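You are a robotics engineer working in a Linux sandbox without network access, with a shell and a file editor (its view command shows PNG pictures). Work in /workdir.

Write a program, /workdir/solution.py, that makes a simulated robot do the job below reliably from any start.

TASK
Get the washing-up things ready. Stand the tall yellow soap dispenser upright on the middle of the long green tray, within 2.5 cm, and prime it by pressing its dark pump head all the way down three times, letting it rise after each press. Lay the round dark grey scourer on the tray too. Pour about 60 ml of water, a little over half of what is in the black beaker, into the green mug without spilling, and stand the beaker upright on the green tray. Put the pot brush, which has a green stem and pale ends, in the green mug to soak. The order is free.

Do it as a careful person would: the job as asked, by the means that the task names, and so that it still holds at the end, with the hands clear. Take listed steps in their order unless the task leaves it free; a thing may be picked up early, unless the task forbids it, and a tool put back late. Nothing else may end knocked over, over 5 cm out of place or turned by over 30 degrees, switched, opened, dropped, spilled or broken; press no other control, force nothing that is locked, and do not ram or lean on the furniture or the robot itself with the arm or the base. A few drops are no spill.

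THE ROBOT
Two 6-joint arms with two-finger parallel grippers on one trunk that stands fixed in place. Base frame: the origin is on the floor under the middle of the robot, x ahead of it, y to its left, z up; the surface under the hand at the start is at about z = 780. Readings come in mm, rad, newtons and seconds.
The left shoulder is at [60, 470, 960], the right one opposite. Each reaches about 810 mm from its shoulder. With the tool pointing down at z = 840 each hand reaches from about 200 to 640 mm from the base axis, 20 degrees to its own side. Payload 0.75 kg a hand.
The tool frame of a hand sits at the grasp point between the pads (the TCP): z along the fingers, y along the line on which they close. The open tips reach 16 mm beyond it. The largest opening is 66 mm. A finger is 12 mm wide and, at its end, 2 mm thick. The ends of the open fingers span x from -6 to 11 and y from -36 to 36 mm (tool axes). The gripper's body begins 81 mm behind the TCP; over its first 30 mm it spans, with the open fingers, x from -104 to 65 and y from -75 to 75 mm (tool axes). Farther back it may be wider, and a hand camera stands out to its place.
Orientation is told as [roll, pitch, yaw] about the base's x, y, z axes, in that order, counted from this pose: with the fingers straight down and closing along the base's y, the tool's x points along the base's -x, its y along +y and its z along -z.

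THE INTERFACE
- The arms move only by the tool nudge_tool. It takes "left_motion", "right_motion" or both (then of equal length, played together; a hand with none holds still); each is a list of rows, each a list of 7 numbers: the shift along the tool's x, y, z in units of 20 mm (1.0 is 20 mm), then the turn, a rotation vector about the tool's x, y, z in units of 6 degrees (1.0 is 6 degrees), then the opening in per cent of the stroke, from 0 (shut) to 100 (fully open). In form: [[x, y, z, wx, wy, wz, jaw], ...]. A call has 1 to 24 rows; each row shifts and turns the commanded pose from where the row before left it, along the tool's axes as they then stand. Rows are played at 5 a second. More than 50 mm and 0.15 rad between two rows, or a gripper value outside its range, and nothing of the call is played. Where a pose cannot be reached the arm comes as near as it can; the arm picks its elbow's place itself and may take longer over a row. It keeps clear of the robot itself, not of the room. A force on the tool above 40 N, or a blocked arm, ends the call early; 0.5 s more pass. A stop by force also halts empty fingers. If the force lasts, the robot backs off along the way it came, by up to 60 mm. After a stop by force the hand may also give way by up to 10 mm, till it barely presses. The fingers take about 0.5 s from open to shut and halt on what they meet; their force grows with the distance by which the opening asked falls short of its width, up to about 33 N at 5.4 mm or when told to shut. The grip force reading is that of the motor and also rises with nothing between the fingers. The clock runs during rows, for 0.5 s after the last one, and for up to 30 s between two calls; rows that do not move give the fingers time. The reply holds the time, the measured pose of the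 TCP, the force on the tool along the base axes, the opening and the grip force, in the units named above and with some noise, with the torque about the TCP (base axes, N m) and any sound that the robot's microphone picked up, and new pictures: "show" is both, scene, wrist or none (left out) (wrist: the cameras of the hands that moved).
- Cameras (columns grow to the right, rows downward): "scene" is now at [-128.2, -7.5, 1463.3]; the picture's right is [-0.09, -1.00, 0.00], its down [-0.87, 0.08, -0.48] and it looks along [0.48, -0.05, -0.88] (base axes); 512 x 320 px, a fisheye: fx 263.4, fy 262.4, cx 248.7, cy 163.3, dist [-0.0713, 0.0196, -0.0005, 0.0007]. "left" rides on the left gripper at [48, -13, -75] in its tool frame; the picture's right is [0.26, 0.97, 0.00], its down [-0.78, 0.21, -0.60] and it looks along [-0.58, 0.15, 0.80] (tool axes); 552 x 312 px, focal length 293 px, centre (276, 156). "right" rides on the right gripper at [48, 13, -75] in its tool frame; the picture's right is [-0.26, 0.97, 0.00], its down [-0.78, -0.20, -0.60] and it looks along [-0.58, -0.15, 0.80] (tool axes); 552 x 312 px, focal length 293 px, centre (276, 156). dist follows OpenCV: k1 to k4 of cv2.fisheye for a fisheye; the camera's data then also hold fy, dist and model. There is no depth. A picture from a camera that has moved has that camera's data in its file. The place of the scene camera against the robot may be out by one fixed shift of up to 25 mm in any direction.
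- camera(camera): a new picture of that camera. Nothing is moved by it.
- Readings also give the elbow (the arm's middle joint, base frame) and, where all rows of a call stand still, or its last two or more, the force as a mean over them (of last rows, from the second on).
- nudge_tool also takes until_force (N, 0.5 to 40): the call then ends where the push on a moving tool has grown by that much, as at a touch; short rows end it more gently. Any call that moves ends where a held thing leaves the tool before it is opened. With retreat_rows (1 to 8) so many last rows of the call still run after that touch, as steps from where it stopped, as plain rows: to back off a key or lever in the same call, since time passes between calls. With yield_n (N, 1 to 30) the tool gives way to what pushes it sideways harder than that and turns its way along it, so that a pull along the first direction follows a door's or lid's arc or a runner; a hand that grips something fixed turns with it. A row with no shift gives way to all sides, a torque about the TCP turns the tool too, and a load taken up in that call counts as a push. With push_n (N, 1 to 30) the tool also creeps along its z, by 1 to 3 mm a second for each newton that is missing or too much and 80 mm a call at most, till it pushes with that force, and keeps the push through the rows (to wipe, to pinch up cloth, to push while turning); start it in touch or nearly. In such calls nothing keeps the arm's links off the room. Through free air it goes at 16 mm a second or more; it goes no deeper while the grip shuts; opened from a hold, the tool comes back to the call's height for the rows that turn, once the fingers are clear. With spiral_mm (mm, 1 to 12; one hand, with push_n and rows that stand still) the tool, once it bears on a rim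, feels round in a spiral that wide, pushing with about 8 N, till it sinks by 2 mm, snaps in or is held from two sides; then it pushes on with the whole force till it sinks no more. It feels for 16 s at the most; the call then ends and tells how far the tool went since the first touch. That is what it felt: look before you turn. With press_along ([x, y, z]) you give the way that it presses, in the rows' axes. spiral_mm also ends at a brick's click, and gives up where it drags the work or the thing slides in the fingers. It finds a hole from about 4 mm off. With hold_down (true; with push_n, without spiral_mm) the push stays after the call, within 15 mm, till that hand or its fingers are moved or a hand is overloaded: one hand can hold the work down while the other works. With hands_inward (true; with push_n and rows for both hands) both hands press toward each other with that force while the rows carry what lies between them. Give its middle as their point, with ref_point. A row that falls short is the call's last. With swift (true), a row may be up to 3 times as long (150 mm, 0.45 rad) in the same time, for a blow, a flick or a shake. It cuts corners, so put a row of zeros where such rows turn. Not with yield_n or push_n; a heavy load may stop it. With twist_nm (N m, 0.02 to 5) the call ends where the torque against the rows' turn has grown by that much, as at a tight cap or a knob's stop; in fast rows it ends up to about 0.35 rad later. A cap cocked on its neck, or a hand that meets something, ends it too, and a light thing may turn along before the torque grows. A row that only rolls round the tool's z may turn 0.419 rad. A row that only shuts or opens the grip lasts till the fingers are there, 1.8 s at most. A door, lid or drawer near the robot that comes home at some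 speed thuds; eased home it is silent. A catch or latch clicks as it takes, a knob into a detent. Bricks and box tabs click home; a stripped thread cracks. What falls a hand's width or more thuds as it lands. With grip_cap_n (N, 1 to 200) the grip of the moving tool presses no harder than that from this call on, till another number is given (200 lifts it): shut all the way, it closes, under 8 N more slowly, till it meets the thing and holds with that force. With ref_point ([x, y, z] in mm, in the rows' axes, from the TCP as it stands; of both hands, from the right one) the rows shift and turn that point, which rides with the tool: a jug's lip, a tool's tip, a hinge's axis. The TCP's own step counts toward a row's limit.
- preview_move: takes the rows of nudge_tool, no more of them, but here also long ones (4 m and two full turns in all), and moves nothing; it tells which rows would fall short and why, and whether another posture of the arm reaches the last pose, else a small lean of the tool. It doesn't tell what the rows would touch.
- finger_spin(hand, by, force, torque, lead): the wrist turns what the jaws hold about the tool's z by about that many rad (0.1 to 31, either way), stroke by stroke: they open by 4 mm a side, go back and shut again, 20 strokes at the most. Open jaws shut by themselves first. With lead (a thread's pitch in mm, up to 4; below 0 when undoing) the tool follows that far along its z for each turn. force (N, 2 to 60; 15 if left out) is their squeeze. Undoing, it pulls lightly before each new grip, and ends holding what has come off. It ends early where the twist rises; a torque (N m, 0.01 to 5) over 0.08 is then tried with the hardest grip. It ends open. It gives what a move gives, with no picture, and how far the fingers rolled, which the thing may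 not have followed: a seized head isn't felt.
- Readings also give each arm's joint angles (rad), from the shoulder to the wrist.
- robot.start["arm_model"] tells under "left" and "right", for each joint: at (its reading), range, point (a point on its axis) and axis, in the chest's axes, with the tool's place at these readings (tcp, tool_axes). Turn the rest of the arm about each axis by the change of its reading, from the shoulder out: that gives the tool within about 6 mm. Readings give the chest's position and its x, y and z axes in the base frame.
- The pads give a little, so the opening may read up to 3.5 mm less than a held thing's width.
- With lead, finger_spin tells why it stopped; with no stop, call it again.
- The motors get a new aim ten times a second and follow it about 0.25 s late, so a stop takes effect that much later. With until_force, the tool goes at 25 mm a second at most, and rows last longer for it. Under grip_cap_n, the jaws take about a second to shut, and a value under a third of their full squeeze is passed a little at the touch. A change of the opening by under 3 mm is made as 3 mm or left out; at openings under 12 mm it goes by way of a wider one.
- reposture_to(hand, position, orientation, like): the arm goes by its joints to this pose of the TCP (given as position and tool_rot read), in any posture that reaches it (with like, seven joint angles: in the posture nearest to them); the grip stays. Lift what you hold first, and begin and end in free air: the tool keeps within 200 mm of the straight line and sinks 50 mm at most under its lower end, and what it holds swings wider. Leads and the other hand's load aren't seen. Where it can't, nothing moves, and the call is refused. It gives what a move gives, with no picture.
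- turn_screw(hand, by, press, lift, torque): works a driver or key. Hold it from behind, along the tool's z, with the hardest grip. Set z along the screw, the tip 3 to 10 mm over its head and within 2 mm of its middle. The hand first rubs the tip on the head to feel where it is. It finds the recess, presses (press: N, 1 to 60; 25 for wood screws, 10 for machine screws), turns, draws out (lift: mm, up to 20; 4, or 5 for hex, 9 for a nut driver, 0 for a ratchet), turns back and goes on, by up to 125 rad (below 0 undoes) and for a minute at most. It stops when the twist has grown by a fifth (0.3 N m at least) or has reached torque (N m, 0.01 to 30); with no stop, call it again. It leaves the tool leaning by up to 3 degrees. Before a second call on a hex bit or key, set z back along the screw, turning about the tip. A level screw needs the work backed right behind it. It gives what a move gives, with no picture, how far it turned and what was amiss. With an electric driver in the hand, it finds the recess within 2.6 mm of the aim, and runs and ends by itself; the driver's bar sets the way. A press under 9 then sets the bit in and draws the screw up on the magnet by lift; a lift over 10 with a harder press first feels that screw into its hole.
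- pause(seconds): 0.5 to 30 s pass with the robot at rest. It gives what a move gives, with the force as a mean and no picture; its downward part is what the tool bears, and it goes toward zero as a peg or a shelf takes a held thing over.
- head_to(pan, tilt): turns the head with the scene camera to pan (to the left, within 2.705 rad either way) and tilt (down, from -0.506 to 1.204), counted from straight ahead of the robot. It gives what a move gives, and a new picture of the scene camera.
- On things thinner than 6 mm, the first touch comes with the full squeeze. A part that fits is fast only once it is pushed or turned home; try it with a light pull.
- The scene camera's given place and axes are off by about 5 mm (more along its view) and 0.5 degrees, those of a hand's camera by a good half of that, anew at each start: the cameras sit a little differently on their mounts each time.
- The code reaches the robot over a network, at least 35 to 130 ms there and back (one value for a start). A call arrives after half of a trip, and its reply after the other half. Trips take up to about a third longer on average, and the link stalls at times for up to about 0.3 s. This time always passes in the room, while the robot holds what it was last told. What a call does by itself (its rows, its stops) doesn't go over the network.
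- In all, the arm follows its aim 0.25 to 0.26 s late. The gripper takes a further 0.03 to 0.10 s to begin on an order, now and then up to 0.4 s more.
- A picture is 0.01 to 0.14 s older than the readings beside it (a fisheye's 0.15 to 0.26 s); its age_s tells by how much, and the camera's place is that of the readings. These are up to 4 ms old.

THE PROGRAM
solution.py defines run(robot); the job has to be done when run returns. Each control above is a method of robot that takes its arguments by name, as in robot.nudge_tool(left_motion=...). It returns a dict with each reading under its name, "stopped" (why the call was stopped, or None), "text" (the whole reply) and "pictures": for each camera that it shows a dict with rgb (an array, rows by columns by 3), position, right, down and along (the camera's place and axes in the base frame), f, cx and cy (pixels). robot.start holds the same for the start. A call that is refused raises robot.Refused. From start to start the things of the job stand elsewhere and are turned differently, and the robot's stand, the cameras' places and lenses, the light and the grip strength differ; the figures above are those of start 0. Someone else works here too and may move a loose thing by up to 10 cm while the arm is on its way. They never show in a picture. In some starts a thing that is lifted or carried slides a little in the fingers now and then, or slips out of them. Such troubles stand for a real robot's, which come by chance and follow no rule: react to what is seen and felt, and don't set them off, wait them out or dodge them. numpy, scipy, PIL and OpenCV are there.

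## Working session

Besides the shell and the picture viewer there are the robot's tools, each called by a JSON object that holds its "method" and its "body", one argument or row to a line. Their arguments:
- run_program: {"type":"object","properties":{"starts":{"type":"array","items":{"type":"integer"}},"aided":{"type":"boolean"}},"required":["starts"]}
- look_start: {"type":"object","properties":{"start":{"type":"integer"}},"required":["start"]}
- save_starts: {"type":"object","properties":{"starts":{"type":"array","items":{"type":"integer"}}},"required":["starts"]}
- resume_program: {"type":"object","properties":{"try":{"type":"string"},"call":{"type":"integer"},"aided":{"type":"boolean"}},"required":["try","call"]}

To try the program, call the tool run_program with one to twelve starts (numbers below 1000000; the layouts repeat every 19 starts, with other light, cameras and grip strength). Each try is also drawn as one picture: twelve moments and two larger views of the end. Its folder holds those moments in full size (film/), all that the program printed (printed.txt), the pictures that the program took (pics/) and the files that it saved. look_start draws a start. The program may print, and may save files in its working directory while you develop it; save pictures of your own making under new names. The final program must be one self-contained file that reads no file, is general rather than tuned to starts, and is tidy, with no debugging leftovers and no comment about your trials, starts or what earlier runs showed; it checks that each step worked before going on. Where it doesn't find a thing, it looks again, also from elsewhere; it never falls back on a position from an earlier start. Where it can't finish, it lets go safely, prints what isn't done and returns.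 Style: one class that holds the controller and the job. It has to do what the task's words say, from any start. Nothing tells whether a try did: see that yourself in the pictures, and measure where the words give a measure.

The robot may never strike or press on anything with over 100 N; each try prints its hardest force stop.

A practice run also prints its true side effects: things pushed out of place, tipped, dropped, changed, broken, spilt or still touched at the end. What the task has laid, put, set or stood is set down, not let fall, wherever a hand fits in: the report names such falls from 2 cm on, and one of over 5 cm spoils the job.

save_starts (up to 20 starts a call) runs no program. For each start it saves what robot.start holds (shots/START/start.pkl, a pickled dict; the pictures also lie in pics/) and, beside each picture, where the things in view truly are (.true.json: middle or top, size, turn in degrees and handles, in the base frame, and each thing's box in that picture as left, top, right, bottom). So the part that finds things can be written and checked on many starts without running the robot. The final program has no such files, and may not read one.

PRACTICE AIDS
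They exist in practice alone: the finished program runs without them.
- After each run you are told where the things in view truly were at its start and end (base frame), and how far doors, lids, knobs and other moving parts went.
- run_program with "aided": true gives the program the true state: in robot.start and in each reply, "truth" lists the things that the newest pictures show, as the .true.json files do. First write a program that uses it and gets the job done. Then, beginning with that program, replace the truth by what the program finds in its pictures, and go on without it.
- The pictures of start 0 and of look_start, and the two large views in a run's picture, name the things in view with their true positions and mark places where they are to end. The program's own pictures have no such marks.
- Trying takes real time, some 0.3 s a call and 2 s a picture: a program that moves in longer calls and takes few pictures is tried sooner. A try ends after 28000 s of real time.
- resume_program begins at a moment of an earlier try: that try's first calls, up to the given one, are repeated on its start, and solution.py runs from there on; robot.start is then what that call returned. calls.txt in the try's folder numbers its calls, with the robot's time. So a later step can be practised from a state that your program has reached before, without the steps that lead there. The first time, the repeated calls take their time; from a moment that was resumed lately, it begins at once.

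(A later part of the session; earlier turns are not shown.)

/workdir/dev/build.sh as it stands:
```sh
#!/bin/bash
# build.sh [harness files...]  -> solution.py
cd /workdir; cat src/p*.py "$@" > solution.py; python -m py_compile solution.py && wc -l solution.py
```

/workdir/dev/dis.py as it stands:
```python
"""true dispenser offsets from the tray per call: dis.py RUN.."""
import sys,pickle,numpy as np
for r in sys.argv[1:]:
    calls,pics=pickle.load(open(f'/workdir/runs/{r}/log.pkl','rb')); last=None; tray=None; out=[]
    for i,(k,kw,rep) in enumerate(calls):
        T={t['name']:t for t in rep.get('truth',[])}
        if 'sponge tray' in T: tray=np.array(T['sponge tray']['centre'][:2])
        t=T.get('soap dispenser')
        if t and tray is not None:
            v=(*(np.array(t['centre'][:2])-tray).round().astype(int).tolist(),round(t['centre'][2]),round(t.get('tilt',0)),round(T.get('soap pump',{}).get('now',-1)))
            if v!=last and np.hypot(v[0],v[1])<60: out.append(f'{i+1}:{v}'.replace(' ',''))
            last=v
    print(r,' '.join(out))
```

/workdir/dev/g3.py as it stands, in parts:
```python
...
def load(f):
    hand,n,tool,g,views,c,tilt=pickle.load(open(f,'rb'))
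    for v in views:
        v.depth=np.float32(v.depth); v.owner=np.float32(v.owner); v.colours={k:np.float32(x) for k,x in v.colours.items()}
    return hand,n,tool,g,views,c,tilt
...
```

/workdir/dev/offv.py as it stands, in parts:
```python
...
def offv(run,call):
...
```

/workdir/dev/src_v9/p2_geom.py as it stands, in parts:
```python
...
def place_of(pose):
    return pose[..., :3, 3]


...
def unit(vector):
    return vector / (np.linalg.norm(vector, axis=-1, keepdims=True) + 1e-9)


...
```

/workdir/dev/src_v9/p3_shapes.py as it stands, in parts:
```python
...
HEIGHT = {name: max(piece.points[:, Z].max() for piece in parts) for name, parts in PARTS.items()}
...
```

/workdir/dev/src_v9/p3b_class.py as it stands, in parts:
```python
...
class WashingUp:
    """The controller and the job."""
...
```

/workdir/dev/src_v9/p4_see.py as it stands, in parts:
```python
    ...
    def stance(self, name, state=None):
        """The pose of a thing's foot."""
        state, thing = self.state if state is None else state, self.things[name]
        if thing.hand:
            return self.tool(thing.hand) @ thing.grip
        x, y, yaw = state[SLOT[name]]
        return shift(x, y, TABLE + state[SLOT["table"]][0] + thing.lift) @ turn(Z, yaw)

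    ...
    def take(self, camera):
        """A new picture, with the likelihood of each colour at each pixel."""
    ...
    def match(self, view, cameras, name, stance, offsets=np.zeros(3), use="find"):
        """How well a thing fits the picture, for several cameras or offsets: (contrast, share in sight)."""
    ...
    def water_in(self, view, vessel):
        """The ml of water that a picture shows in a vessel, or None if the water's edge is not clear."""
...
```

{"method": "run_program", "body": {
  "starts": [304,305,306,307,308,309,310,311,312,313],
  "aided": false
}}

```text
start 304: the program ran to its end; ended at 309 s after 214 calls; force stops 0; side effects: none; picture: runs/076_start304/film.png
truly, at the start (base frame, mm): soap dispenser middle [476.0, 229.0, 887.0], turned 54.0 degrees; sponge tray middle [587.0, 39.0, 788.0], turned -96.0 degrees; soap pump middle [490.0, 219.0, 1024.0], slid to -0.0 (shut 0.0, open 14.0); steel scourer middle [471.0, -138.0, 793.0], turned 129.0 degrees; beaker middle [431.0, 49.0, 823.0], turned -144.0 degrees; tea mug middle [306.0, -39.0, 828.0], turned 158.0 degrees; pot brush middle [238.0, -229.0, 839.0], turned -111.0 degrees; water jug middle [350.0, 510.0, 845.0], turned -90.0 degrees; rice measure middle [540.0, 570.0, 815.0], turned -90.0 degrees; steel rice bowl middle [545.0, 435.0, 808.0], turned -90.0 degrees; small pot middle [350.0, -750.0, 818.0], turned -90.0 degrees
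truly, at the end (base frame, mm): soap dispenser middle [590.0, 39.0, 891.0], turned 21.0 degrees; sponge tray middle [588.0, 40.0, 788.0], turned -95.0 degrees; soap pump middle [596.0, 23.0, 1028.0], slid to -0.0 (shut 0.0, open 14.0); steel scourer middle [579.0, -29.0, 797.0], turned 106.0 degrees; beaker middle [594.0, 114.0, 827.0], turned -117.0 degrees; tea mug middle [307.0, -39.0, 828.0], turned 159.0 degrees; pot brush middle [323.0, -43.0, 843.0], turned -121.0 degrees; water jug middle [350.0, 510.0, 845.0], turned -90.0 degrees
truly, parts that move: soap pump slides from 0 (shut) to 14 (open) mm: -0 at the start, -0 to 14 on the way, -0 at the end; table stove knob turns from 0 (shut) to 150 (open) degrees: 0 at the start, 0 to 0 on the way, 0 at the end; cartridge lock lever slides from 0 (shut) to 28 (open) mm: 27.7 at the start, 27.7 to 27.7 on the way, 27.7 at the end; cartridge cover turns from 0 (shut) to 115 (open) degrees: -0 at the start, -0 to -0 on the way, -0 at the end; sesame mill crank turns from 0 (shut) to 360 (open) degrees: -0 at the start, -0 to -0 on the way, -0 at the end; rice cooker cook key slides from 0 (shut) to 2 (open) mm: -0 at the start, -0 to -0 on the way, -0 at the end; rice cooker lid turns from 0 (shut) to 100 (open) degrees: -0 at the start, -0 to -0 on the way, -0 at the end
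All is done; the mug holds about 58 ml.

start 305: the program ran to its end; ended at 337 s after 228 calls; force stops 0; side effects: none; picture: runs/076_start305/film.png
truly, at the start (base frame, mm): soap dispenser middle [534.0, 292.0, 887.0], turned -13.0 degrees; sponge tray middle [613.0, 61.0, 788.0], turned 80.0 degrees; soap pump middle [530.0, 275.0, 1024.0], slid to -0.0 (shut 0.0, open 14.0); steel scourer middle [538.0, -259.0, 793.0], turned 155.0 degrees; beaker middle [483.0, 196.0, 823.0], turned -26.0 degrees; tea mug middle [390.0, 22.0, 828.0], turned 136.0 degrees; pot brush middle [412.0, -193.0, 839.0], turned 36.0 degrees; floor fan vanes middle [62.0, -736.0, 990.0], turned to 0.0 degrees (shut 0.0, open 180.0)
truly, at the end (base frame, mm): soap dispenser middle [620.0, 56.0, 891.0], turned -29.0 degrees; sponge tray middle [613.0, 61.0, 788.0], turned 80.0 degrees; soap pump middle [611.0, 41.0, 1028.0], slid to -0.0 (shut 0.0, open 14.0); steel scourer middle [597.0, -11.0, 797.0], turned 126.0 degrees; beaker middle [624.0, 136.0, 827.0], turned -11.0 degrees; tea mug middle [390.0, 22.0, 828.0], turned 136.0 degrees; pot brush middle [402.0, 10.0, 843.0], turned 53.0 degrees; water jug middle [450.0, 510.0, 845.0], turned -90.0 degrees; floor fan vanes middle [62.0, -736.0, 990.0], turned to 0.0 degrees (shut 0.0, open 180.0)
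truly, parts that move: soap pump slides from 0 (shut) to 14 (open) mm: -0 at the start, -0 to 14 on the way, -0 at the end; floor fan vanes turns from 0 (shut) to 180 (open) degrees: 0 at the start, 0 to 0 on the way, 0 at the end; cartridge lock lever slides from 0 (shut) to 28 (open) mm: 27.7 at the start, 27.7 to 27.7 on the way, 27.7 at the end; table stove knob turns from 0 (shut) to 150 (open) degrees: 0 at the start, 0 to 0 on the way, 0 at the end; rice cooker cook key slides from 0 (shut) to 2 (open) mm: -0 at the start, -0 to -0 on the way, -0 at the end; rice cooker lid turns from 0 (shut) to 100 (open) degrees: -0 at the start, -0 to -0 on the way, -0 at the end; cartridge cover turns from 0 (shut) to 115 (open) degrees: -0 at the start, -0 to -0 on the way, -0 at the end
Trying again: the scourer is no longer where it was.
All is done; the mug holds about 53 ml.

start 306: the program ran to its end; ended at 318 s after 221 calls; force stops 0; side effects: none; picture: runs/076_start306/film.png
truly, at the start (base frame, mm): soap dispenser middle [421.0, 154.0, 887.0], turned 80.0 degrees; sponge tray middle [550.0, -9.0, 788.0], turned 86.0 degrees; soap pump middle [438.0, 151.0, 1024.0], slid to -0.0 (shut 0.0, open 14.0); steel scourer middle [463.0, -291.0, 793.0], turned 89.0 degrees; beaker middle [410.0, 256.0, 823.0], turned -70.0 degrees; tea mug middle [319.0, 13.0, 828.0], turned -152.0 degrees; pot brush middle [394.0, -124.0, 839.0], turned 177.0 degrees; water jug middle [350.0, 460.0, 845.0], turned -90.0 degrees; rice measure middle [540.0, 520.0, 815.0], turned -90.0 degrees; steel rice bowl middle [545.0, 385.0, 808.0], turned -90.0 degrees
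truly, at the end (base frame, mm): soap dispenser middle [548.0, -16.0, 891.0], turned 28.0 degrees; sponge tray middle [551.0, -8.0, 788.0], turned 86.0 degrees; soap pump middle [556.0, -31.0, 1028.0], slid to -0.0 (shut 0.0, open 14.0); steel scourer middle [543.0, -82.0, 797.0], turned 81.0 degrees; beaker middle [553.0, 62.0, 827.0], turned -25.0 degrees; tea mug middle [319.0, 14.0, 828.0], turned -151.0 degrees; pot brush middle [334.0, 24.0, 843.0], turned -141.0 degrees; water jug middle [350.0, 460.0, 845.0], turned -90.0 degrees
truly, parts that move: soap pump slides from 0 (shut) to 14 (open) mm: -0 at the start, -0 to 14 on the way, -0 at the end; table stove knob turns from 0 (shut) to 150 (open) degrees: 0 at the start, 0 to 0 on the way, 0 at the end; cartridge lock lever slides from 0 (shut) to 28 (open) mm: 27.7 at the start, 27.7 to 27.7 on the way, 27.7 at the end; cartridge cover turns from 0 (shut) to 115 (open) degrees: -0 at the start, -0 to -0 on the way, -0 at the end; rice cooker cook key slides from 0 (shut) to 2 (open) mm: -0 at the start, -0 to -0 on the way, -0 at the end; sesame mill crank turns from 0 (shut) to 360 (open) degrees: -0 at the start, -0 to -0 on the way, -0 at the end; rice cooker lid turns from 0 (shut) to 100 (open) degrees: -0 at the start, -0 to -0 on the way, -0 at the end
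All is done; the mug holds about 64 ml.

start 307: the program ran to its end; ended at 342 s after 225 calls; force stops 0; side effects: none; picture: runs/076_start307/film.png
truly, at the start (base frame, mm): soap dispenser middle [565.0, 284.0, 887.0], turned 19.0 degrees; sponge tray middle [630.0, 60.0, 788.0], turned 79.0 degrees; soap pump middle [571.0, 268.0, 1024.0], slid to -0.0 (shut 0.0, open 14.0); steel scourer middle [490.0, -185.0, 793.0], turned -165.0 degrees; beaker middle [348.0, 230.0, 823.0], turned -21.0 degrees; tea mug middle [334.0, 21.0, 828.0], turned 146.0 degrees; pot brush middle [304.0, -181.0, 839.0], turned -110.0 degrees; small pot middle [400.0, -700.0, 818.0], turned -90.0 degrees
truly, at the end (base frame, mm): soap dispenser middle [635.0, 59.0, 891.0], turned 3.0 degrees; sponge tray middle [630.0, 60.0, 788.0], turned 79.0 degrees; soap pump middle [636.0, 41.0, 1028.0], slid to -0.0 (shut 0.0, open 14.0); steel scourer middle [614.0, -9.0, 797.0], turned 179.0 degrees; beaker middle [645.0, 132.0, 827.0], turned -43.0 degrees; tea mug middle [334.0, 21.0, 828.0], turned 146.0 degrees; pot brush middle [347.0, 15.0, 843.0], turned -109.0 degrees; water jug middle [400.0, 560.0, 845.0], turned -90.0 degrees; floor fan vanes middle [12.0, -686.0, 990.0], turned to 0.0 degrees (shut 0.0, open 180.0); small pot middle [400.0, -700.0, 818.0], turned -90.0 degrees
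truly, parts that move: soap pump slides from 0 (shut) to 14 (open) mm: -0 at the start, -0 to 14 on the way, -0 at the end; floor fan vanes turns from 0 (shut) to 180 (open) degrees: 0 at the start, 0 to 0 on the way, 0 at the end; cartridge lock lever slides from 0 (shut) to 28 (open) mm: 27.7 at the start, 27.7 to 27.7 on the way, 27.7 at the end; table stove knob turns from 0 (shut) to 150 (open) degrees: 0 at the start, 0 to 0 on the way, 0 at the end; rice cooker cook key slides from 0 (shut) to 2 (open) mm: -0 at the start, -0 to -0 on the way, -0 at the end; cartridge cover turns from 0 (shut) to 115 (open) degrees: -0 at the start, -0 to -0 on the way, -0 at the end; rice cooker lid turns from 0 (shut) to 100 (open) degrees: -0 at the start, -0 to -0 on the way, -0 at the end; sesame mill crank turns from 0 (shut) to 360 (open) degrees: -0 at the start, -0 to -0 on the way, -0 at the end
All is done; the mug holds about 51 ml.

start 308: the program ran to its end; ended at 381 s after 236 calls; force stops 0; side effects: none; picture: runs/076_start308/film.png
truly, at the start (base frame, mm): soap dispenser middle [534.0, 330.0, 887.0], turned -63.0 degrees; sponge tray middle [635.0, 58.0, 788.0], turned 76.0 degrees; soap pump middle [518.0, 322.0, 1024.0], slid to -0.0 (shut 0.0, open 14.0); steel scourer middle [533.0, -248.0, 793.0], turned -135.0 degrees; beaker middle [376.0, 106.0, 823.0], turned -91.0 degrees; tea mug middle [449.0, -15.0, 828.0], turned -159.0 degrees; pot brush middle [459.0, -135.0, 839.0], turned 164.0 degrees; floor fan vanes middle [12.0, -736.0, 990.0], turned to 0.0 degrees (shut 0.0, open 180.0)
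truly, at the end (base frame, mm): soap dispenser middle [639.0, 56.0, 891.0], turned -58.0 degrees; sponge tray middle [635.0, 58.0, 788.0], turned 76.0 degrees; soap pump middle [624.0, 47.0, 1028.0], slid to -0.0 (shut 0.0, open 14.0); steel scourer middle [618.0, -11.0, 797.0], turned -133.0 degrees; beaker middle [654.0, 130.0, 827.0], turned -48.0 degrees; tea mug middle [449.0, -15.0, 828.0], turned -159.0 degrees; pot brush middle [462.0, -9.0, 843.0], turned -154.0 degrees; water jug middle [400.0, 510.0, 845.0], turned -90.0 degrees; floor fan vanes middle [12.0, -736.0, 990.0], turned to 0.0 degrees (shut 0.0, open 180.0)
truly, parts that move: soap pump slides from 0 (shut) to 14 (open) mm: -0 at the start, -0 to 14 on the way, -0 at the end; floor fan vanes turns from 0 (shut) to 180 (open) degrees: 0 at the start, 0 to 0 on the way, 0 at the end; cartridge lock lever slides from 0 (shut) to 28 (open) mm: 27.7 at the start, 27.7 to 27.7 on the way, 27.7 at the end; table stove knob turns from 0 (shut) to 150 (open) degrees: 0 at the start, 0 to 0 on the way, 0 at the end; rice cooker cook key slides from 0 (shut) to 2 (open) mm: -0 at the start, -0 to -0 on the way, -0 at the end; rice cooker lid turns from 0 (shut) to 100 (open) degrees: -0 at the start, -0 to -0 on the way, -0 at the end; cartridge cover turns from 0 (shut) to 115 (open) degrees: -0 at the start, -0 to -0 on the way, -0 at the end; sesame mill crank turns from 0 (shut) to 360 (open) degrees: -0 at the start, -0 to -0 on the way, -0 at the end
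All is done; the mug holds about 60 ml.

start 309: the program ran to its end; ended at 363 s after 247 calls; force stops 0; side effects: none; picture: runs/076_start309/film.png
truly, at the start (base frame, mm): soap dispenser middle [403.0, 175.0, 887.0], turned 6.0 degrees; sponge tray middle [554.0, -5.0, 788.0], turned 95.0 degrees; soap pump middle [405.0, 158.0, 1024.0], slid to -0.0 (shut 0.0, open 14.0); steel scourer middle [486.0, -334.0, 793.0], turned -69.0 degrees; beaker middle [414.0, 62.0, 823.0], turned -56.0 degrees; tea mug middle [292.0, -113.0, 828.0], turned -59.0 degrees; pot brush middle [391.0, -152.0, 839.0], turned -151.0 degrees; water jug middle [350.0, 410.0, 845.0], turned -90.0 degrees; rice measure middle [540.0, 470.0, 815.0], turned -90.0 degrees
truly, at the end (base frame, mm): soap dispenser middle [555.0, -9.0, 891.0], turned 15.0 degrees; sponge tray middle [555.0, -4.0, 788.0], turned 95.0 degrees; soap pump middle [559.0, -26.0, 1028.0], slid to -0.0 (shut 0.0, open 14.0); steel scourer middle [559.0, -76.0, 797.0], turned -60.0 degrees; beaker middle [552.0, 74.0, 827.0], turned 2.0 degrees; tea mug middle [291.0, -114.0, 828.0], turned -59.0 degrees; pot brush middle [285.0, -102.0, 843.0], turned -121.0 degrees; water jug middle [350.0, 410.0, 845.0], turned -90.0 degrees; rice measure middle [540.0, 470.0, 815.0], turned -90.0 degrees
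truly, parts that move: soap pump slides from 0 (shut) to 14 (open) mm: -0 at the start, -0 to 14 on the way, -0 at the end; rice cooker cook key slides from 0 (shut) to 2 (open) mm: -0 at the start, -0 to -0 on the way, -0 at the end; rice cooker lid turns from 0 (shut) to 100 (open) degrees: -0 at the start, -0 to -0 on the way, -0 at the end; table stove knob turns from 0 (shut) to 150 (open) degrees: 0 at the start, 0 to 0 on the way, 0 at the end; cartridge lock lever slides from 0 (shut) to 28 (open) mm: 27.7 at the start, 27.7 to 27.7 on the way, 27.7 at the end; cartridge cover turns from 0 (shut) to 115 (open) degrees: -0 at the start, -0 to -0 on the way, -0 at the end
Trying again: the beaker has slid in the fingers.
All is done; the mug holds about 55 ml.

start 310: the program ran to its end; ended at 343 s after 227 calls; force stops 0; side effects: none; picture: runs/076_start310/film.png
truly, at the start (base frame, mm): soap dispenser middle [538.0, 203.0, 887.0], turned 102.0 degrees; sponge tray middle [604.0, -16.0, 788.0], turned -122.0 degrees; soap pump middle [555.0, 206.0, 1024.0], slid to -0.0 (shut 0.0, open 14.0); steel scourer middle [515.0, -206.0, 793.0], turned -158.0 degrees; beaker middle [305.0, 133.0, 823.0], turned -55.0 degrees; tea mug middle [415.0, 42.0, 828.0], turned -74.0 degrees; pot brush middle [403.0, -258.0, 839.0], turned 153.0 degrees
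truly, at the end (base frame, mm): soap dispenser middle [604.0, -17.0, 891.0], turned 125.0 degrees; sponge tray middle [605.0, -16.0, 788.0], turned -122.0 degrees; soap pump middle [618.0, -7.0, 1028.0], slid to -0.0 (shut 0.0, open 14.0); steel scourer middle [567.0, -77.0, 797.0], turned -162.0 degrees; beaker middle [650.0, 56.0, 827.0], turned -64.0 degrees; tea mug middle [415.0, 42.0, 828.0], turned -74.0 degrees; pot brush middle [415.0, 57.0, 843.0], turned -161.0 degrees; water jug middle [400.0, 459.0, 845.0], turned -90.0 degrees
truly, parts that move: soap pump slides from 0 (shut) to 14 (open) mm: -0 at the start, -0 to 14 on the way, -0 at the end; cartridge lock lever slides from 0 (shut) to 28 (open) mm: 27.7 at the start, 27.7 to 27.7 on the way, 27.7 at the end; table stove knob turns from 0 (shut) to 150 (open) degrees: 0 at the start, 0 to 0 on the way, 0 at the end; cartridge cover turns from 0 (shut) to 115 (open) degrees: -0 at the start, -0 to -0 on the way, -0 at the end; rice cooker lid turns from 0 (shut) to 100 (open) degrees: -0 at the start, -0 to -0 on the way, -0 at the end; rice cooker cook key slides from 0 (shut) to 2 (open) mm: -0 at the start, -0 to -0 on the way, -0 at the end; sesame mill crank turns from 0 (shut) to 360 (open) degrees: -0 at the start, -0 to -0 on the way, -0 at the end
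All is done; the mug holds about 54 ml.

start 311: the program ran to its end; ended at 432 s after 294 calls; force stops 0; side effects: none; picture: runs/076_start311/film.png
truly, at the start (base frame, mm): soap dispenser middle [364.0, 129.0, 887.0], turned 9.0 degrees; sponge tray middle [588.0, -122.0, 788.0], turned -80.0 degrees; soap pump middle [367.0, 112.0, 1024.0], slid to -0.0 (shut 0.0, open 14.0); steel scourer middle [391.0, -460.0, 793.0], turned -166.0 degrees; beaker middle [358.0, -63.0, 823.0], turned -65.0 degrees; tea mug middle [315.0, -167.0, 828.0], turned 166.0 degrees; pot brush middle [321.0, -351.0, 839.0], turned -102.0 degrees; water jug middle [350.0, 310.0, 845.0], turned -90.0 degrees
truly, at the end (base frame, mm): soap dispenser middle [587.0, -126.0, 891.0], turned 0.0 degrees; sponge tray middle [589.0, -122.0, 788.0], turned -80.0 degrees; soap pump middle [587.0, -144.0, 1028.0], slid to -0.0 (shut 0.0, open 14.0); steel scourer middle [600.0, -196.0, 797.0], turned -175.0 degrees; beaker middle [577.0, -42.0, 827.0], turned -30.0 degrees; tea mug middle [315.0, -167.0, 828.0], turned 166.0 degrees; pot brush middle [331.0, -169.0, 843.0], turned -133.0 degrees; water jug middle [350.0, 310.0, 845.0], turned -90.0 degrees
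truly, parts that move: soap pump slides from 0 (shut) to 14 (open) mm: -0 at the start, -0 to 14 on the way, -0 at the end; rice cooker cook key slides from 0 (shut) to 2 (open) mm: -0 at the start, -0 to -0 on the way, -0 at the end; table stove knob turns from 0 (shut) to 150 (open) degrees: 0 at the start, 0 to 0 on the way, 0 at the end; cartridge lock lever slides from 0 (shut) to 28 (open) mm: 27.7 at the start, 27.7 to 27.7 on the way, 27.7 at the end; cartridge cover turns from 0 (shut) to 115 (open) degrees: -0 at the start, -0 to -0 on the way, -0 at the end; rice cooker lid turns from 0 (shut) to 100 (open) degrees: -0 at the start, -0 to -0 on the way, -0 at the end; sesame mill crank turns from 0 (shut) to 360 (open) degrees: -0 at the start, -0 to -0 on the way, -0 at the end
Trying again: the scourer has slipped from the fingers.
All is done; the mug holds about 60 ml.

start 312: the program ran to its end; ended at 384 s after 253 calls; force stops 0; side effects: none; picture: runs/076_start312/film.png
truly, at the start (base frame, mm): soap dispenser middle [418.0, 378.0, 887.0], turned -47.0 degrees; sponge tray middle [628.0, 132.0, 788.0], turned -86.0 degrees; soap pump middle [405.0, 366.0, 1024.0], slid to -0.0 (shut 0.0, open 14.0); steel scourer middle [487.0, -113.0, 793.0], turned -65.0 degrees; beaker middle [385.0, 280.0, 823.0], turned 114.0 degrees; tea mug middle [381.0, 84.0, 828.0], turned -94.0 degrees; pot brush middle [426.0, -223.0, 839.0], turned -56.0 degrees; small pot middle [400.0, -700.0, 818.0], turned -90.0 degrees
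truly, at the end (base frame, mm): soap dispenser middle [622.0, 124.0, 891.0], turned -53.0 degrees; sponge tray middle [628.0, 132.0, 788.0], turned -86.0 degrees; soap pump middle [608.0, 114.0, 1028.0], slid to -0.0 (shut 0.0, open 14.0); steel scourer middle [622.0, 209.0, 797.0], turned -37.0 degrees; beaker middle [640.0, 57.0, 827.0], turned 73.0 degrees; tea mug middle [381.0, 84.0, 828.0], turned -94.0 degrees; pot brush middle [382.0, 98.0, 843.0], turned 37.0 degrees; water jug middle [400.0, 560.0, 845.0], turned -90.0 degrees; floor fan vanes middle [12.0, -686.0, 990.0], turned to 0.0 degrees (shut 0.0, open 180.0); small pot middle [400.0, -700.0, 818.0], turned -90.0 degrees
truly, parts that move: soap pump slides from 0 (shut) to 14 (open) mm: -0 at the start, -0 to 14 on the way, -0 at the end; floor fan vanes turns from 0 (shut) to 180 (open) degrees: 0 at the start, 0 to 0 on the way, 0 at the end; cartridge lock lever slides from 0 (shut) to 28 (open) mm: 27.7 at the start, 27.7 to 27.7 on the way, 27.7 at the end; table stove knob turns from 0 (shut) to 150 (open) degrees: 0 at the start, 0 to 0 on the way, 0 at the end; cartridge cover turns from 0 (shut) to 115 (open) degrees: -0 at the start, -0 to -0 on the way, -0 at the end; rice cooker cook key slides from 0 (shut) to 2 (open) mm: -0 at the start, -0 to -0 on the way, -0 at the end; rice cooker lid turns from 0 (shut) to 100 (open) degrees: -0 at the start, -0 to -0 on the way, -0 at the end
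Trying again: the left hand does not get to its goal.
All is done; the mug holds about 56 ml.

start 313: the program ran to its end; ended at 345 s after 230 calls; force stops 0; side effects: none; picture: runs/076_start313/film.png
truly, at the start (base frame, mm): soap dispenser middle [450.0, 287.0, 887.0], turned -157.0 degrees; sponge tray middle [600.0, 66.0, 788.0], turned 105.0 degrees; soap pump middle [443.0, 303.0, 1024.0], slid to -0.0 (shut 0.0, open 14.0); steel scourer middle [379.0, -231.0, 793.0], turned -148.0 degrees; beaker middle [412.0, 132.0, 823.0], turned 15.0 degrees; tea mug middle [299.0, 84.0, 828.0], turned 81.0 degrees; pot brush middle [352.0, -43.0, 839.0], turned 71.0 degrees; small pot middle [350.0, -750.0, 818.0], turned -90.0 degrees
truly, at the end (base frame, mm): soap dispenser middle [599.0, 64.0, 891.0], turned -157.0 degrees; sponge tray middle [600.0, 66.0, 788.0], turned 105.0 degrees; soap pump middle [593.0, 80.0, 1028.0], slid to -0.0 (shut 0.0, open 14.0); steel scourer middle [619.0, -2.0, 797.0], turned -158.0 degrees; beaker middle [576.0, 138.0, 827.0], turned 50.0 degrees; tea mug middle [299.0, 84.0, 828.0], turned 81.0 degrees; pot brush middle [301.0, 67.0, 843.0], turned 78.0 degrees; water jug middle [350.0, 510.0, 845.0], turned -90.0 degrees
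truly, parts that move: soap pump slides from 0 (shut) to 14 (open) mm: -0 at the start, -0 to 14 on the way, -0 at the end; table stove knob turns from 0 (shut) to 150 (open) degrees: 0 at the start, 0 to 0 on the way, 0 at the end; cartridge lock lever slides from 0 (shut) to 28 (open) mm: 27.7 at the start, 27.7 to 27.7 on the way, 27.7 at the end; cartridge cover turns from 0 (shut) to 115 (open) degrees: -0 at the start, -0 to -0 on the way, -0 at the end; rice cooker cook key slides from 0 (shut) to 2 (open) mm: -0 at the start, -0 to -0 on the way, -0 at the end; rice cooker lid turns from 0 (shut) to 100 (open) degrees: -0 at the start, -0 to -0 on the way, -0 at the end; sesame mill crank turns from 0 (shut) to 360 (open) degrees: -0 at the start, -0 to -0 on the way, -0 at the end
Trying again: the scourer is no longer where it was.
All is done; the mug holds about 61 ml.
```

```bash
cd /workdir; dev/build.sh dev/hlog.py; cat dev/offv.py; cat dev/flow.py | head -60
```

```text
1814 solution.py
# offline view from a logged run:  w,view = offv(RUN, CALL)
import pickle,sys,glob
src=''.join(open(f).read() for f in sorted(glob.glob('/workdir/src/p*.py')))
exec(src)
def offv(run,call):
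    calls,pics=pickle.load(open(glob.glob(f'/workdir/runs/{run}*/log.pkl')[0],'rb'))
    n,cam,rep,rd,state,doubt,things=[p for p in pics if p[0]==call][0]
    class R:
        start=rd
        def camera(s,camera): return rep
    w=WashingUp(R()); w.state,w.doubt=state.copy(),doubt.copy(); w.things={k:SimpleNamespace(**t) for k,t in things.items()}
    w.wood['scene']=np.zeros(3)
    return w,w.take(cam)
exec(open('/workdir/solution.py').read().split('# ---- development')[0])
Vs=np.linspace(5,125,200); BT=brim_tilt(Vs)/DEG
def sim(T,k,d0,p,V=112,tau=.12,low=32):
    t=np.arange(0,len(T)*.2+1.5,.005); cmd=np.interp(t,np.arange(len(T)+1)*.2,np.r_[low,T]); th=low; Q=[]; V0=V
    for c in cmd:
        th+=(c-th)*.005/tau; q=k*max(th-np.interp(V,Vs,BT)-d0,0)**p; V-=q*.005; Q.append(q)
    Q=np.array(Q); return V0-V,Q.max(),[round(Q[Q<c].sum()*.005,1) for c in (8,16,30)],round((Q>0).sum()*.005,2)
def prof(rate,lead,dwell,back,V=112):
    low=brim_tilt(V)/DEG-9; high=brim_tilt(V-60)/DEG+lead
    return np.r_[np.arange(high,low,-rate)[::-1],[high]*dwell,np.arange(high-back,low-back,-back)]
if __name__=='__main__':
  print(brim_tilt(np.array([112,81,52,35.]))/DEG)
  for d0,p in ((5,1.5),(5,2),(3,2),(3,2.5)):
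    for k in (.3,.6,1,2,4,8):
        a,b=sim(prof(4,7.3,3,7),k,d0,p),sim(prof(8,14,2,12),k,d0,p)
        if 52<a[0]<66: print(d0,p,k,'base %.1f Q%.0f'%a[:2],*a[2:],'brisk %.1f Q%.0f'%b[:2],*b[2:])
```

{"method": "run_program", "body": {
  "starts": [307,305,306,312],
  "aided": true
}}

```text
start 307: the program ran to its end; ended at 353 s after 228 calls; force stops 0; side effects: none; picture: runs/077_start307/film.png
truly, at the start (base frame, mm): soap dispenser middle [565.0, 284.0, 887.0], turned 19.0 degrees; sponge tray middle [630.0, 60.0, 788.0], turned 79.0 degrees; soap pump middle [571.0, 268.0, 1024.0], slid to -0.0 (shut 0.0, open 14.0); steel scourer middle [490.0, -185.0, 793.0], turned -165.0 degrees; beaker middle [348.0, 230.0, 823.0], turned -21.0 degrees; tea mug middle [334.0, 21.0, 828.0], turned 146.0 degrees; pot brush middle [304.0, -181.0, 839.0], turned -110.0 degrees; small pot middle [400.0, -700.0, 818.0], turned -90.0 degrees
truly, at the end (base frame, mm): soap dispenser middle [635.0, 60.0, 891.0], turned 4.0 degrees; sponge tray middle [630.0, 60.0, 788.0], turned 79.0 degrees; soap pump middle [636.0, 43.0, 1028.0], slid to -0.0 (shut 0.0, open 14.0); steel scourer middle [613.0, -8.0, 797.0], turned 177.0 degrees; beaker middle [647.0, 133.0, 827.0], turned -39.0 degrees; tea mug middle [334.0, 21.0, 828.0], turned 146.0 degrees; pot brush middle [349.0, 15.0, 843.0], turned -109.0 degrees; water jug middle [400.0, 560.0, 845.0], turned -90.0 degrees; floor fan vanes middle [12.0, -686.0, 990.0], turned to 0.0 degrees (shut 0.0, open 180.0); small pot middle [400.0, -700.0, 818.0], turned -90.0 degrees
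truly, parts that move: soap pump slides from 0 (shut) to 14 (open) mm: -0 at the start, -0 to 14 on the way, -0 at the end; floor fan vanes turns from 0 (shut) to 180 (open) degrees: 0 at the start, 0 to 0 on the way, 0 at the end; cartridge lock lever slides from 0 (shut) to 28 (open) mm: 27.7 at the start, 27.7 to 27.7 on the way, 27.7 at the end; table stove knob turns from 0 (shut) to 150 (open) degrees: 0 at the start, 0 to 0 on the way, 0 at the end; rice cooker cook key slides from 0 (shut) to 2 (open) mm: -0 at the start, -0 to -0 on the way, -0 at the end; cartridge cover turns from 0 (shut) to 115 (open) degrees: -0 at the start, -0 to -0 on the way, -0 at the end; rice cooker lid turns from 0 (shut) to 100 (open) degrees: -0 at the start, -0 to -0 on the way, -0 at the end; sesame mill crank turns from 0 (shut) to 360 (open) degrees: -0 at the start, -0 to -0 on the way, -0 at the end
All is done; the mug holds about 58 ml.
beaL beaker 111.8ml mug 58.4ml bruR disL scoR calls 228 t 352 cpu 29

start 305: the program ran to its end; ended at 312 s after 214 calls; force stops 0; side effects: none; picture: runs/077_start305/film.png
truly, at the start (base frame, mm): soap dispenser middle [534.0, 292.0, 887.0], turned -13.0 degrees; sponge tray middle [613.0, 61.0, 788.0], turned 80.0 degrees; soap pump middle [530.0, 275.0, 1024.0], slid to -0.0 (shut 0.0, open 14.0); steel scourer middle [538.0, -259.0, 793.0], turned 155.0 degrees; beaker middle [483.0, 196.0, 823.0], turned -26.0 degrees; tea mug middle [390.0, 22.0, 828.0], turned 136.0 degrees; pot brush middle [412.0, -193.0, 839.0], turned 36.0 degrees; floor fan vanes middle [62.0, -736.0, 990.0], turned to 0.0 degrees (shut 0.0, open 180.0)
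truly, at the end (base frame, mm): soap dispenser middle [613.0, 56.0, 891.0], turned -30.0 degrees; sponge tray middle [613.0, 61.0, 788.0], turned 80.0 degrees; soap pump middle [604.0, 41.0, 1028.0], slid to -0.0 (shut 0.0, open 14.0); steel scourer middle [599.0, -10.0, 797.0], turned 147.0 degrees; beaker middle [628.0, 132.0, 827.0], turned -12.0 degrees; tea mug middle [390.0, 22.0, 828.0], turned 136.0 degrees; pot brush middle [402.0, 14.0, 843.0], turned 53.0 degrees; water jug middle [450.0, 510.0, 845.0], turned -90.0 degrees; floor fan vanes middle [62.0, -736.0, 990.0], turned to 0.0 degrees (shut 0.0, open 180.0)
truly, parts that move: soap pump slides from 0 (shut) to 14 (open) mm: -0 at the start, -0 to 14 on the way, -0 at the end; floor fan vanes turns from 0 (shut) to 180 (open) degrees: 0 at the start, 0 to 0 on the way, 0 at the end; cartridge lock lever slides from 0 (shut) to 28 (open) mm: 27.7 at the start, 27.7 to 27.7 on the way, 27.7 at the end; table stove knob turns from 0 (shut) to 150 (open) degrees: 0 at the start, 0 to 0 on the way, 0 at the end; rice cooker cook key slides from 0 (shut) to 2 (open) mm: -0 at the start, -0 to -0 on the way, -0 at the end; rice cooker lid turns from 0 (shut) to 100 (open) degrees: -0 at the start, -0 to -0 on the way, -0 at the end; cartridge cover turns from 0 (shut) to 115 (open) degrees: -0 at the start, -0 to -0 on the way, -0 at the end
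All is done; the mug holds about 57 ml.
disL beaL beaker 114.4ml mug 56.7ml bruR scoR calls 214 t 312 cpu 28

start 306: the program ran to its end; ended at 327 s after 230 calls; force stops 0; side effects: none; picture: runs/077_start306/film.png
truly, at the start (base frame, mm): soap dispenser middle [421.0, 154.0, 887.0], turned 80.0 degrees; sponge tray middle [550.0, -9.0, 788.0], turned 86.0 degrees; soap pump middle [438.0, 151.0, 1024.0], slid to -0.0 (shut 0.0, open 14.0); steel scourer middle [463.0, -291.0, 793.0], turned 89.0 degrees; beaker middle [410.0, 256.0, 823.0], turned -70.0 degrees; tea mug middle [319.0, 13.0, 828.0], turned -152.0 degrees; pot brush middle [394.0, -124.0, 839.0], turned 177.0 degrees; water jug middle [350.0, 460.0, 845.0], turned -90.0 degrees; rice measure middle [540.0, 520.0, 815.0], turned -90.0 degrees; steel rice bowl middle [545.0, 385.0, 808.0], turned -90.0 degrees
truly, at the end (base frame, mm): soap dispenser middle [547.0, -11.0, 891.0], turned 29.0 degrees; sponge tray middle [552.0, -8.0, 788.0], turned 86.0 degrees; soap pump middle [555.0, -26.0, 1028.0], slid to -0.0 (shut 0.0, open 14.0); steel scourer middle [545.0, -83.0, 797.0], turned 95.0 degrees; beaker middle [552.0, 65.0, 827.0], turned -27.0 degrees; tea mug middle [319.0, 13.0, 828.0], turned -152.0 degrees; pot brush middle [335.0, 23.0, 843.0], turned -142.0 degrees; water jug middle [350.0, 460.0, 845.0], turned -90.0 degrees; rice measure middle [540.0, 520.0, 815.0], turned -90.0 degrees
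truly, parts that move: soap pump slides from 0 (shut) to 14 (open) mm: -0 at the start, -0 to 14 on the way, -0 at the end; table stove knob turns from 0 (shut) to 150 (open) degrees: 0 at the start, 0 to 0 on the way, 0 at the end; cartridge lock lever slides from 0 (shut) to 28 (open) mm: 27.7 at the start, 27.7 to 27.7 on the way, 27.7 at the end; cartridge cover turns from 0 (shut) to 115 (open) degrees: -0 at the start, -0 to -0 on the way, -0 at the end; rice cooker cook key slides from 0 (shut) to 2 (open) mm: -0 at the start, -0 to -0 on the way, -0 at the end; sesame mill crank turns from 0 (shut) to 360 (open) degrees: -0 at the start, -0 to -0 on the way, -0 at the end; rice cooker lid turns from 0 (shut) to 100 (open) degrees: -0 at the start, -0 to -0 on the way, -0 at the end
Trying again: the scourer is no longer where it was.
All is done; the mug holds about 64 ml.
scoR moved:sco@18:63 scoR disL regrip:dis@79:12 slid:dis@80:9 beaL beaker 110.9ml mug 64.4ml bruR calls 230 t 327 cpu 31

start 312: the program ran to its end; ended at 372 s after 240 calls; force stops 0; side effects: none; picture: runs/077_start312/film.png
truly, at the start (base frame, mm): soap dispenser middle [418.0, 378.0, 887.0], turned -47.0 degrees; sponge tray middle [628.0, 132.0, 788.0], turned -86.0 degrees; soap pump middle [405.0, 366.0, 1024.0], slid to -0.0 (shut 0.0, open 14.0); steel scourer middle [487.0, -113.0, 793.0], turned -65.0 degrees; beaker middle [385.0, 280.0, 823.0], turned 114.0 degrees; tea mug middle [381.0, 84.0, 828.0], turned -94.0 degrees; pot brush middle [426.0, -223.0, 839.0], turned -56.0 degrees; small pot middle [400.0, -700.0, 818.0], turned -90.0 degrees
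truly, at the end (base frame, mm): soap dispenser middle [629.0, 132.0, 891.0], turned -52.0 degrees; sponge tray middle [626.0, 134.0, 788.0], turned -85.0 degrees; soap pump middle [616.0, 121.0, 1028.0], slid to -0.0 (shut 0.0, open 14.0); steel scourer middle [613.0, 208.0, 797.0], turned -36.0 degrees; beaker middle [632.0, 58.0, 827.0], turned 66.0 degrees; tea mug middle [381.0, 84.0, 828.0], turned -95.0 degrees; pot brush middle [383.0, 97.0, 843.0], turned 37.0 degrees; water jug middle [400.0, 560.0, 845.0], turned -90.0 degrees; floor fan vanes middle [12.0, -686.0, 990.0], turned to 0.0 degrees (shut 0.0, open 180.0); small pot middle [400.0, -700.0, 818.0], turned -90.0 degrees
truly, parts that move: soap pump slides from 0 (shut) to 14 (open) mm: -0 at the start, -0 to 14 on the way, -0 at the end; floor fan vanes turns from 0 (shut) to 180 (open) degrees: 0 at the start, 0 to 0 on the way, 0 at the end; cartridge lock lever slides from 0 (shut) to 28 (open) mm: 27.7 at the start, 27.7 to 27.7 on the way, 27.7 at the end; table stove knob turns from 0 (shut) to 150 (open) degrees: 0 at the start, 0 to 0 on the way, 0 at the end; cartridge cover turns from 0 (shut) to 115 (open) degrees: -0 at the start, -0 to -0 on the way, -0 at the end; rice cooker cook key slides from 0 (shut) to 2 (open) mm: -0 at the start, -0 to -0 on the way, -0 at the end; rice cooker lid turns from 0 (shut) to 100 (open) degrees: -0 at the start, -0 to -0 on the way, -0 at the end
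All is done; the mug holds about 58 ml.
beaL beaker 112.4ml mug 57.8ml bruR scoL disL calls 240 t 372 cpu 28
```

```bash
cd /workdir; export OMP_NUM_THREADS=1 OPENBLAS_NUM_THREADS=1; for r in 076 077; do ls runs/${r}_start307/pics | grep png | head -32 | tr '\n' ' '; echo; sed -n 26,46p runs/${r}_start307/calls.txt | awk '{printf "%s:%s%s ",$1,$2,substr($4,1,1)}'; echo; done; sed -n '/POUR/,/water mug/p' runs/077_start307/log.txt | cut -c1-160
```

```text
000_left.png 000_right.png 000_scene.png 003_scene.png 004_scene.png 005_left.png 006_right.png 009_left.png 013_right.png 015_scene.png 018_left.png 020_left.png 023_left.png 026_scene.png 027_left.png 030_left.png 035_scene.png 040_scene.png 045_scene.png 056_scene.png 077_scene.png 079_left.png 083_right.png 086_right.png 088_scene.png 089_right.png 091_right.png 096_scene.png 097_right.png 100_scene.png 102_left.png 105_scene.png 
26:44.7n 27:46.1n 28:48.0n 29:48.1c 30:51.4n 31:53.8n 32:56.2n 33:56.4c 34:59.1n 35:61.2n 36:63.2n 37:63.4c 38:63.7p 39:66.1n 40:69.1n 41:72.1n 42:74.7n 43:77.4n 44:80.0n 45:80.1c 46:81.7n 
000_left.png 000_right.png 000_scene.png 003_scene.png 004_scene.png 005_left.png 006_right.png 009_left.png 013_right.png 015_scene.png 018_left.png 020_left.png 023_left.png 026_scene.png 027_left.png 030_left.png 035_scene.png 039_scene.png 041_right.png 044_scene.png 049_scene.png 060_scene.png 080_scene.png 082_right.png 086_right.png 089_right.png 091_scene.png 092_right.png 094_right.png 099_scene.png 100_right.png 103_scene.png 
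26:43.9n 27:45.4n 28:47.3n 29:47.4c 30:51.3n 31:54.2n 32:54.4c 33:58.6n 34:58.8c 35:63.1n 36:63.3c 37:66.0n 38:68.1n 39:70.3n 40:70.4c 41:70.8p 42:73.3n 43:76.1n 44:79.3n 45:81.9n 46:84.5n 
 29 POUR left 111.8
 31  glide l 3 at [241.  -8. 864.] miss [-0.8  1.5  0. ] q [ 85.  41.  76. -44.  72. 116.] w 55.8
 31 CONFIRM left
 32 look scene tra 0.96/1.0 dis 0.93/1.0 mug!0.60/0.2 bru 0.86/1.0 sco 0.92/1.0  | tra[-2.9  2.9] bea[-0.2 -0.5]
 33  glide r 1 at [ 281.  -92. 1047.] miss [-1.6 -1.  -1.1] q [ 60.  14.  74.   1.  90. -15.] w 66.0
 34 look right dis 0.67/0.6 mug 0.73/1.0 sco 0.98/0.7  | bea[0.1 0.1]
 35  glide r 1 at [ 290. -468. 1178.] miss [-0.   1.6 -1.9] q [  0. -20.  88.   0. 111.  -0.] w 66.0
 36 look scene tra 0.95/1.0 dis 0.90/1.0 mug 0.62/0.2 bru 0.85/0.9 sco 0.92/1.0  | bea[ 0.2 -0. ]
 37  glide l 6 at [241. -12. 921.] miss [ 0.9 -0.6 -2.7] q [ 85.  37.  71. -43.  78. 111.] w 55.8
 39  glide l 10 at [293.   3. 938.] miss [0.7 1.3 1. ] q [ 68.  33.  65. -11.  77.  85.] w 55.8
 40 look scene bru 0.85/1.0 sco 0.85/0.9  | bea[-20.3  -3.2]
 43  glide l 10 at [239. -13. 926.] miss [-0.3 -1.6  2.6] q [ 85.  36.  71. -42.  78. 111.] w 55.5
 43 PUT_DOWN left
 47  glide l 4 at [632. 139. 878.] miss [-1.2  0.8  0.8] q [ 36.  45.  64. -34.  33.  54.] w 54.6
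 47 CONFIRM left
 48 look scene tra 0.94/0.7 dis 0.93/0.5 mug 0.87/1.0 bru 0.87/1.0 sco 0.90/1.0  | bea[0.2 4.4]
 49  glide l 2 at [634. 139. 860.] miss [ 0.9  0.8 -0.2] q [ 36.  47.  65. -36.  31.  56.] w 54.6
 49 LOWER left
 60  sink [4.6, 3.5, 2.6, 3.5, 4.1, 3.4, 4.1, 4.9, 0.1, 0.4] drift [  3.4  -0.3 -31.6] z 0.2 F [-3.0, 2.8, 3.4]
 60 LET_GO left
 61  jaw l 69.8 65.6
 62  glide l 6 at [593. 145. 877.] miss [ 1.1 -0.4  3.3] q [ 38.  38.  78. -43.  28.  65.] w 65.6
 64  glide l 2 at [ 289.  470. 1179.] miss [-1.1  0.1 -0.7] q [  1. -21.  88.   0. 110.   2.] w 65.6
 64 TAKE_STOCK
 65 look scene tra 0.94/0.8 dis 0.91/1.0 mug 0.87/1.0 bea 0.75/1.0 bru 0.88/1.0 sco 0.91/1.0  | 
 66  glide r 1 at [293. -37. 963.] miss [1.8 0.6 1.1] q [62. 27. 72.  0. 79.  2.] w 66.0
 67 look right tra!0.46/0.2 dis 0.48/0.3 mug 0.77/0.9 bea 0.64/0.3 sco 0.81/0.3  | 
 68  glide r 1 at [ 290. -468. 1179.] miss [-0.5  2.3 -1. ] q [  0. -20.  87.   1. 112.  -0.] w 66.0
 68 water mug 58.4
```

```bash
cd /workdir; export OMP_NUM_THREADS=1 OPENBLAS_NUM_THREADS=1; python - <<'E'
import cv2,numpy as np
a=[cv2.imread(f) for f in ['runs/076_start307/pics/079_left.png','runs/077_start307/pics/082_right.png']]
b=[cv2.imread(f) for f in ['runs/076_start307/pics/023_left.png','runs/077_start307/pics/023_left.png']]
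g=lambda im:cv2.resize(np.uint8(255*(im[0:230,150:400]/255)**.7),None,fx=2.2,fy=2.2,interpolation=cv2.INTER_CUBIC)
cv2.imwrite('m0.png',np.vstack([np.hstack([g(x) for x in a]),np.hstack([g(x) for x in b])]))
E
```

```text
(no output)
```

View /workdir/m0.png

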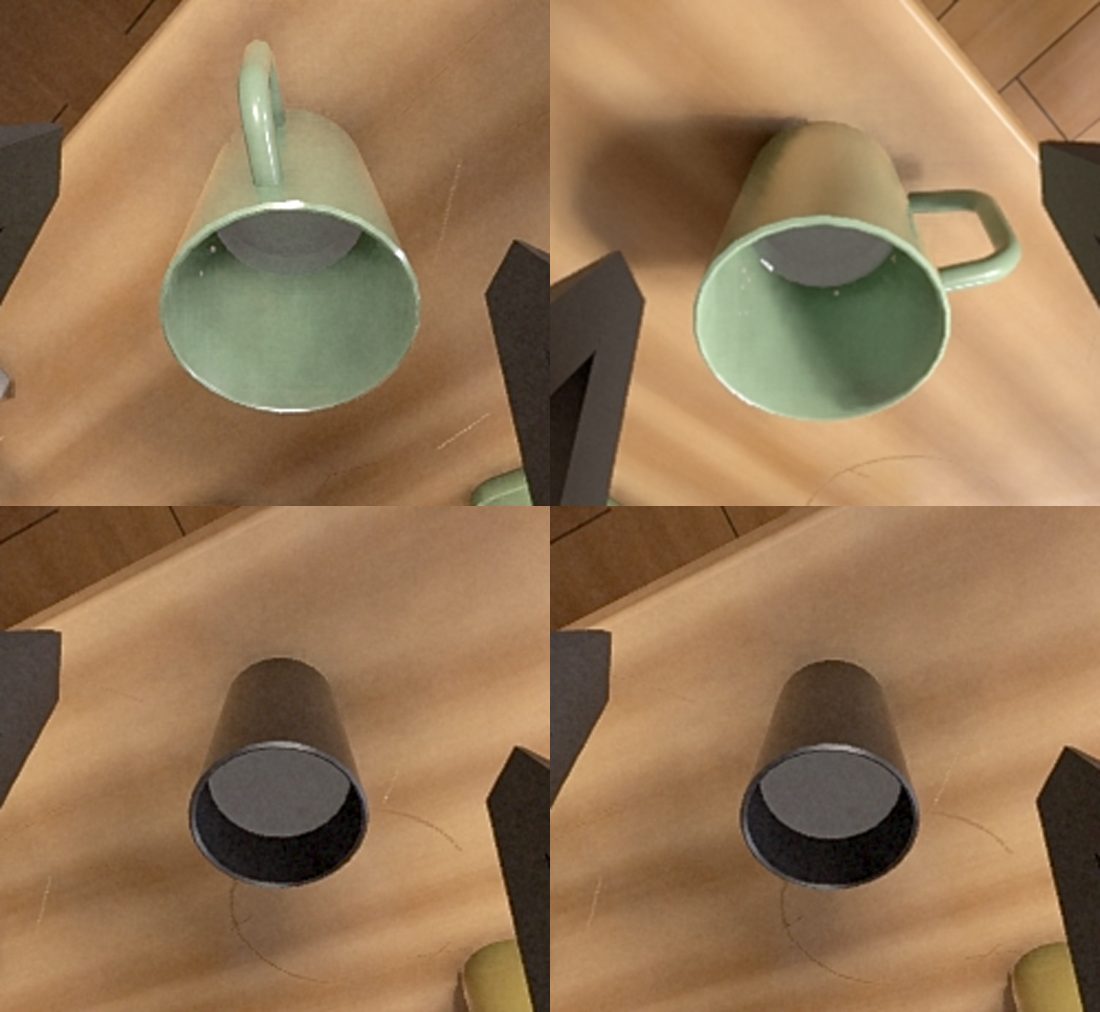

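```bash
cd /workdir; export OMP_NUM_THREADS=1 OPENBLAS_NUM_THREADS=1; cat > dev/left.py <<'E'
"""poured amount by the beaker's rest vs the mug gauge: left.py GLOB.."""
import re
exec(open('/workdir/dev/offv.py').read())
out=[]
for d in sorted(sum([glob.glob('/workdir/runs/'+g) for g in sys.argv[1:]],[])):
    calls,pics=pickle.load(open(d+'/log.pkl','rb')); L=open(d+'/log.txt').read()
    b=re.findall(r'(\d+) water beaker ([\d.]+)',L); m=re.findall(r'(\d+) water mug ([\d.]+)',L)
    if len(m)!=1: continue
    n0=int(m[0][0])-4; rest=[]; mugs=[]; bn=int(re.findall(r'(\d+) PICK_UP brush',L)[0])
    for n,cam,rep,rd,state,doubt,things in pics:
        if n<n0 or cam=='scene': continue
        class R:
            start=rd
            def camera(s,camera): return rep
        w=WashingUp(R()); w.state,w.doubt=state.copy(),doubt.copy(); w.things={k:SimpleNamespace(**t) for k,t in things.items()}; w.wood['scene']=np.zeros(3)
        v=w.take(cam)
        for name,lst in(('beaker',rest),('mug',mugs)):
            if w.things[name].hand or name=='mug' and n>bn: continue
            e=place_of(v.eye)-place_of(w.stance(name))-[0,0,HEIGHT[name]]
            if unit(e)[2]>(.72 if name=='beaker' else .8) and np.linalg.norm(e)<400 and w.match(v,v.eye,name,w.stance(name))[1]>.6:
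                x=w.water_in(v,name)
                if x: lst.append(x)
    print(d.split('/')[-1],'full',b[-1][1],'mug',np.round(mugs,1),'by rest',np.round(float(b[-1][1])-np.array(rest),1))
E
python dev/left.py '077_*' '072_*' '071_*'
```

```text
Traceback (most recent call last):
  File "/workdir/dev/left.py", line 3, in <module>
    exec(open('/workdir/dev/offv.py').read())
    ~~~~^^^^^^^^^^^^^^^^^^^^^^^^^^^^^^^^^^^^^
  File "<string>", line 4, in <module>
  File "<string>", line 15, in <module>
  File "/workdir/dev/dis.py", line 4, in <module>
    calls,pics=pickle.load(open(f'/workdir/runs/{r}/log.pkl','rb')); last=None; tray=None; out=[]
                           ~~~~^^^^^^^^^^^^^^^^^^^^^^^^^^^^^^^^^^^
FileNotFoundError: [Errno 2] No such file or directory: '/workdir/runs/077_*/log.pkl'
```

```bash
cd /workdir; export OMP_NUM_THREADS=1 OPENBLAS_NUM_THREADS=1; mv dev/dis.py dev/dispos.py; rm -rf dev/__pycache__; python dev/left.py '077_*' '072_*' '071_*'
```

```text
071_start110 full 110.6 mug [59.1] by rest [57.9]
071_start112 full 111.4 mug [61.4] by rest [58.2]
071_start113 full 112.3 mug [58.4] by rest [54.5 55.3]
071_start114 full 112.9 mug [62.2] by rest [56.6]
071_start115 full 113.7 mug [59.5] by rest [56.2]
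071_start116 full 111.6 mug [64.2] by rest []
071_start117 full 112.8 mug [55.3 58.9] by rest [56.4]
071_start118 full 113.0 mug [59.] by rest [56.1]
071_start119 full 111.8 mug [60.7] by rest []
071_start120 full 113.0 mug [] by rest [56.4]
071_start121 full 112.1 mug [57.4] by rest [56.9 57.5]
072_start122 full 112.9 mug [] by rest [56.5]
072_start123 full 111.9 mug [61.3] by rest [58.2]
072_start124 full 113.2 mug [56.4] by rest []
072_start125 full 112.0 mug [62.6] by rest []
072_start126 full 111.4 mug [60.3] by rest [57.7]
072_start127 full 111.2 mug [60.7] by rest [55.2]
072_start128 full 115.6 mug [58.3] by rest [56.8]
072_start129 full 111.3 mug [57.1] by rest [57.5]
072_start130 full 112.6 mug [56.6 62.8] by rest [56.6]
072_start131 full 112.2 mug [59.5] by rest [56.9]
077_start305 full 114.4 mug [59.] by rest [55.8]
077_start306 full 110.9 mug [65.3] by rest []
077_start307 full 111.8 mug [60.4] by rest [56.7]
077_start312 full 112.4 mug [] by rest [56.3]
```

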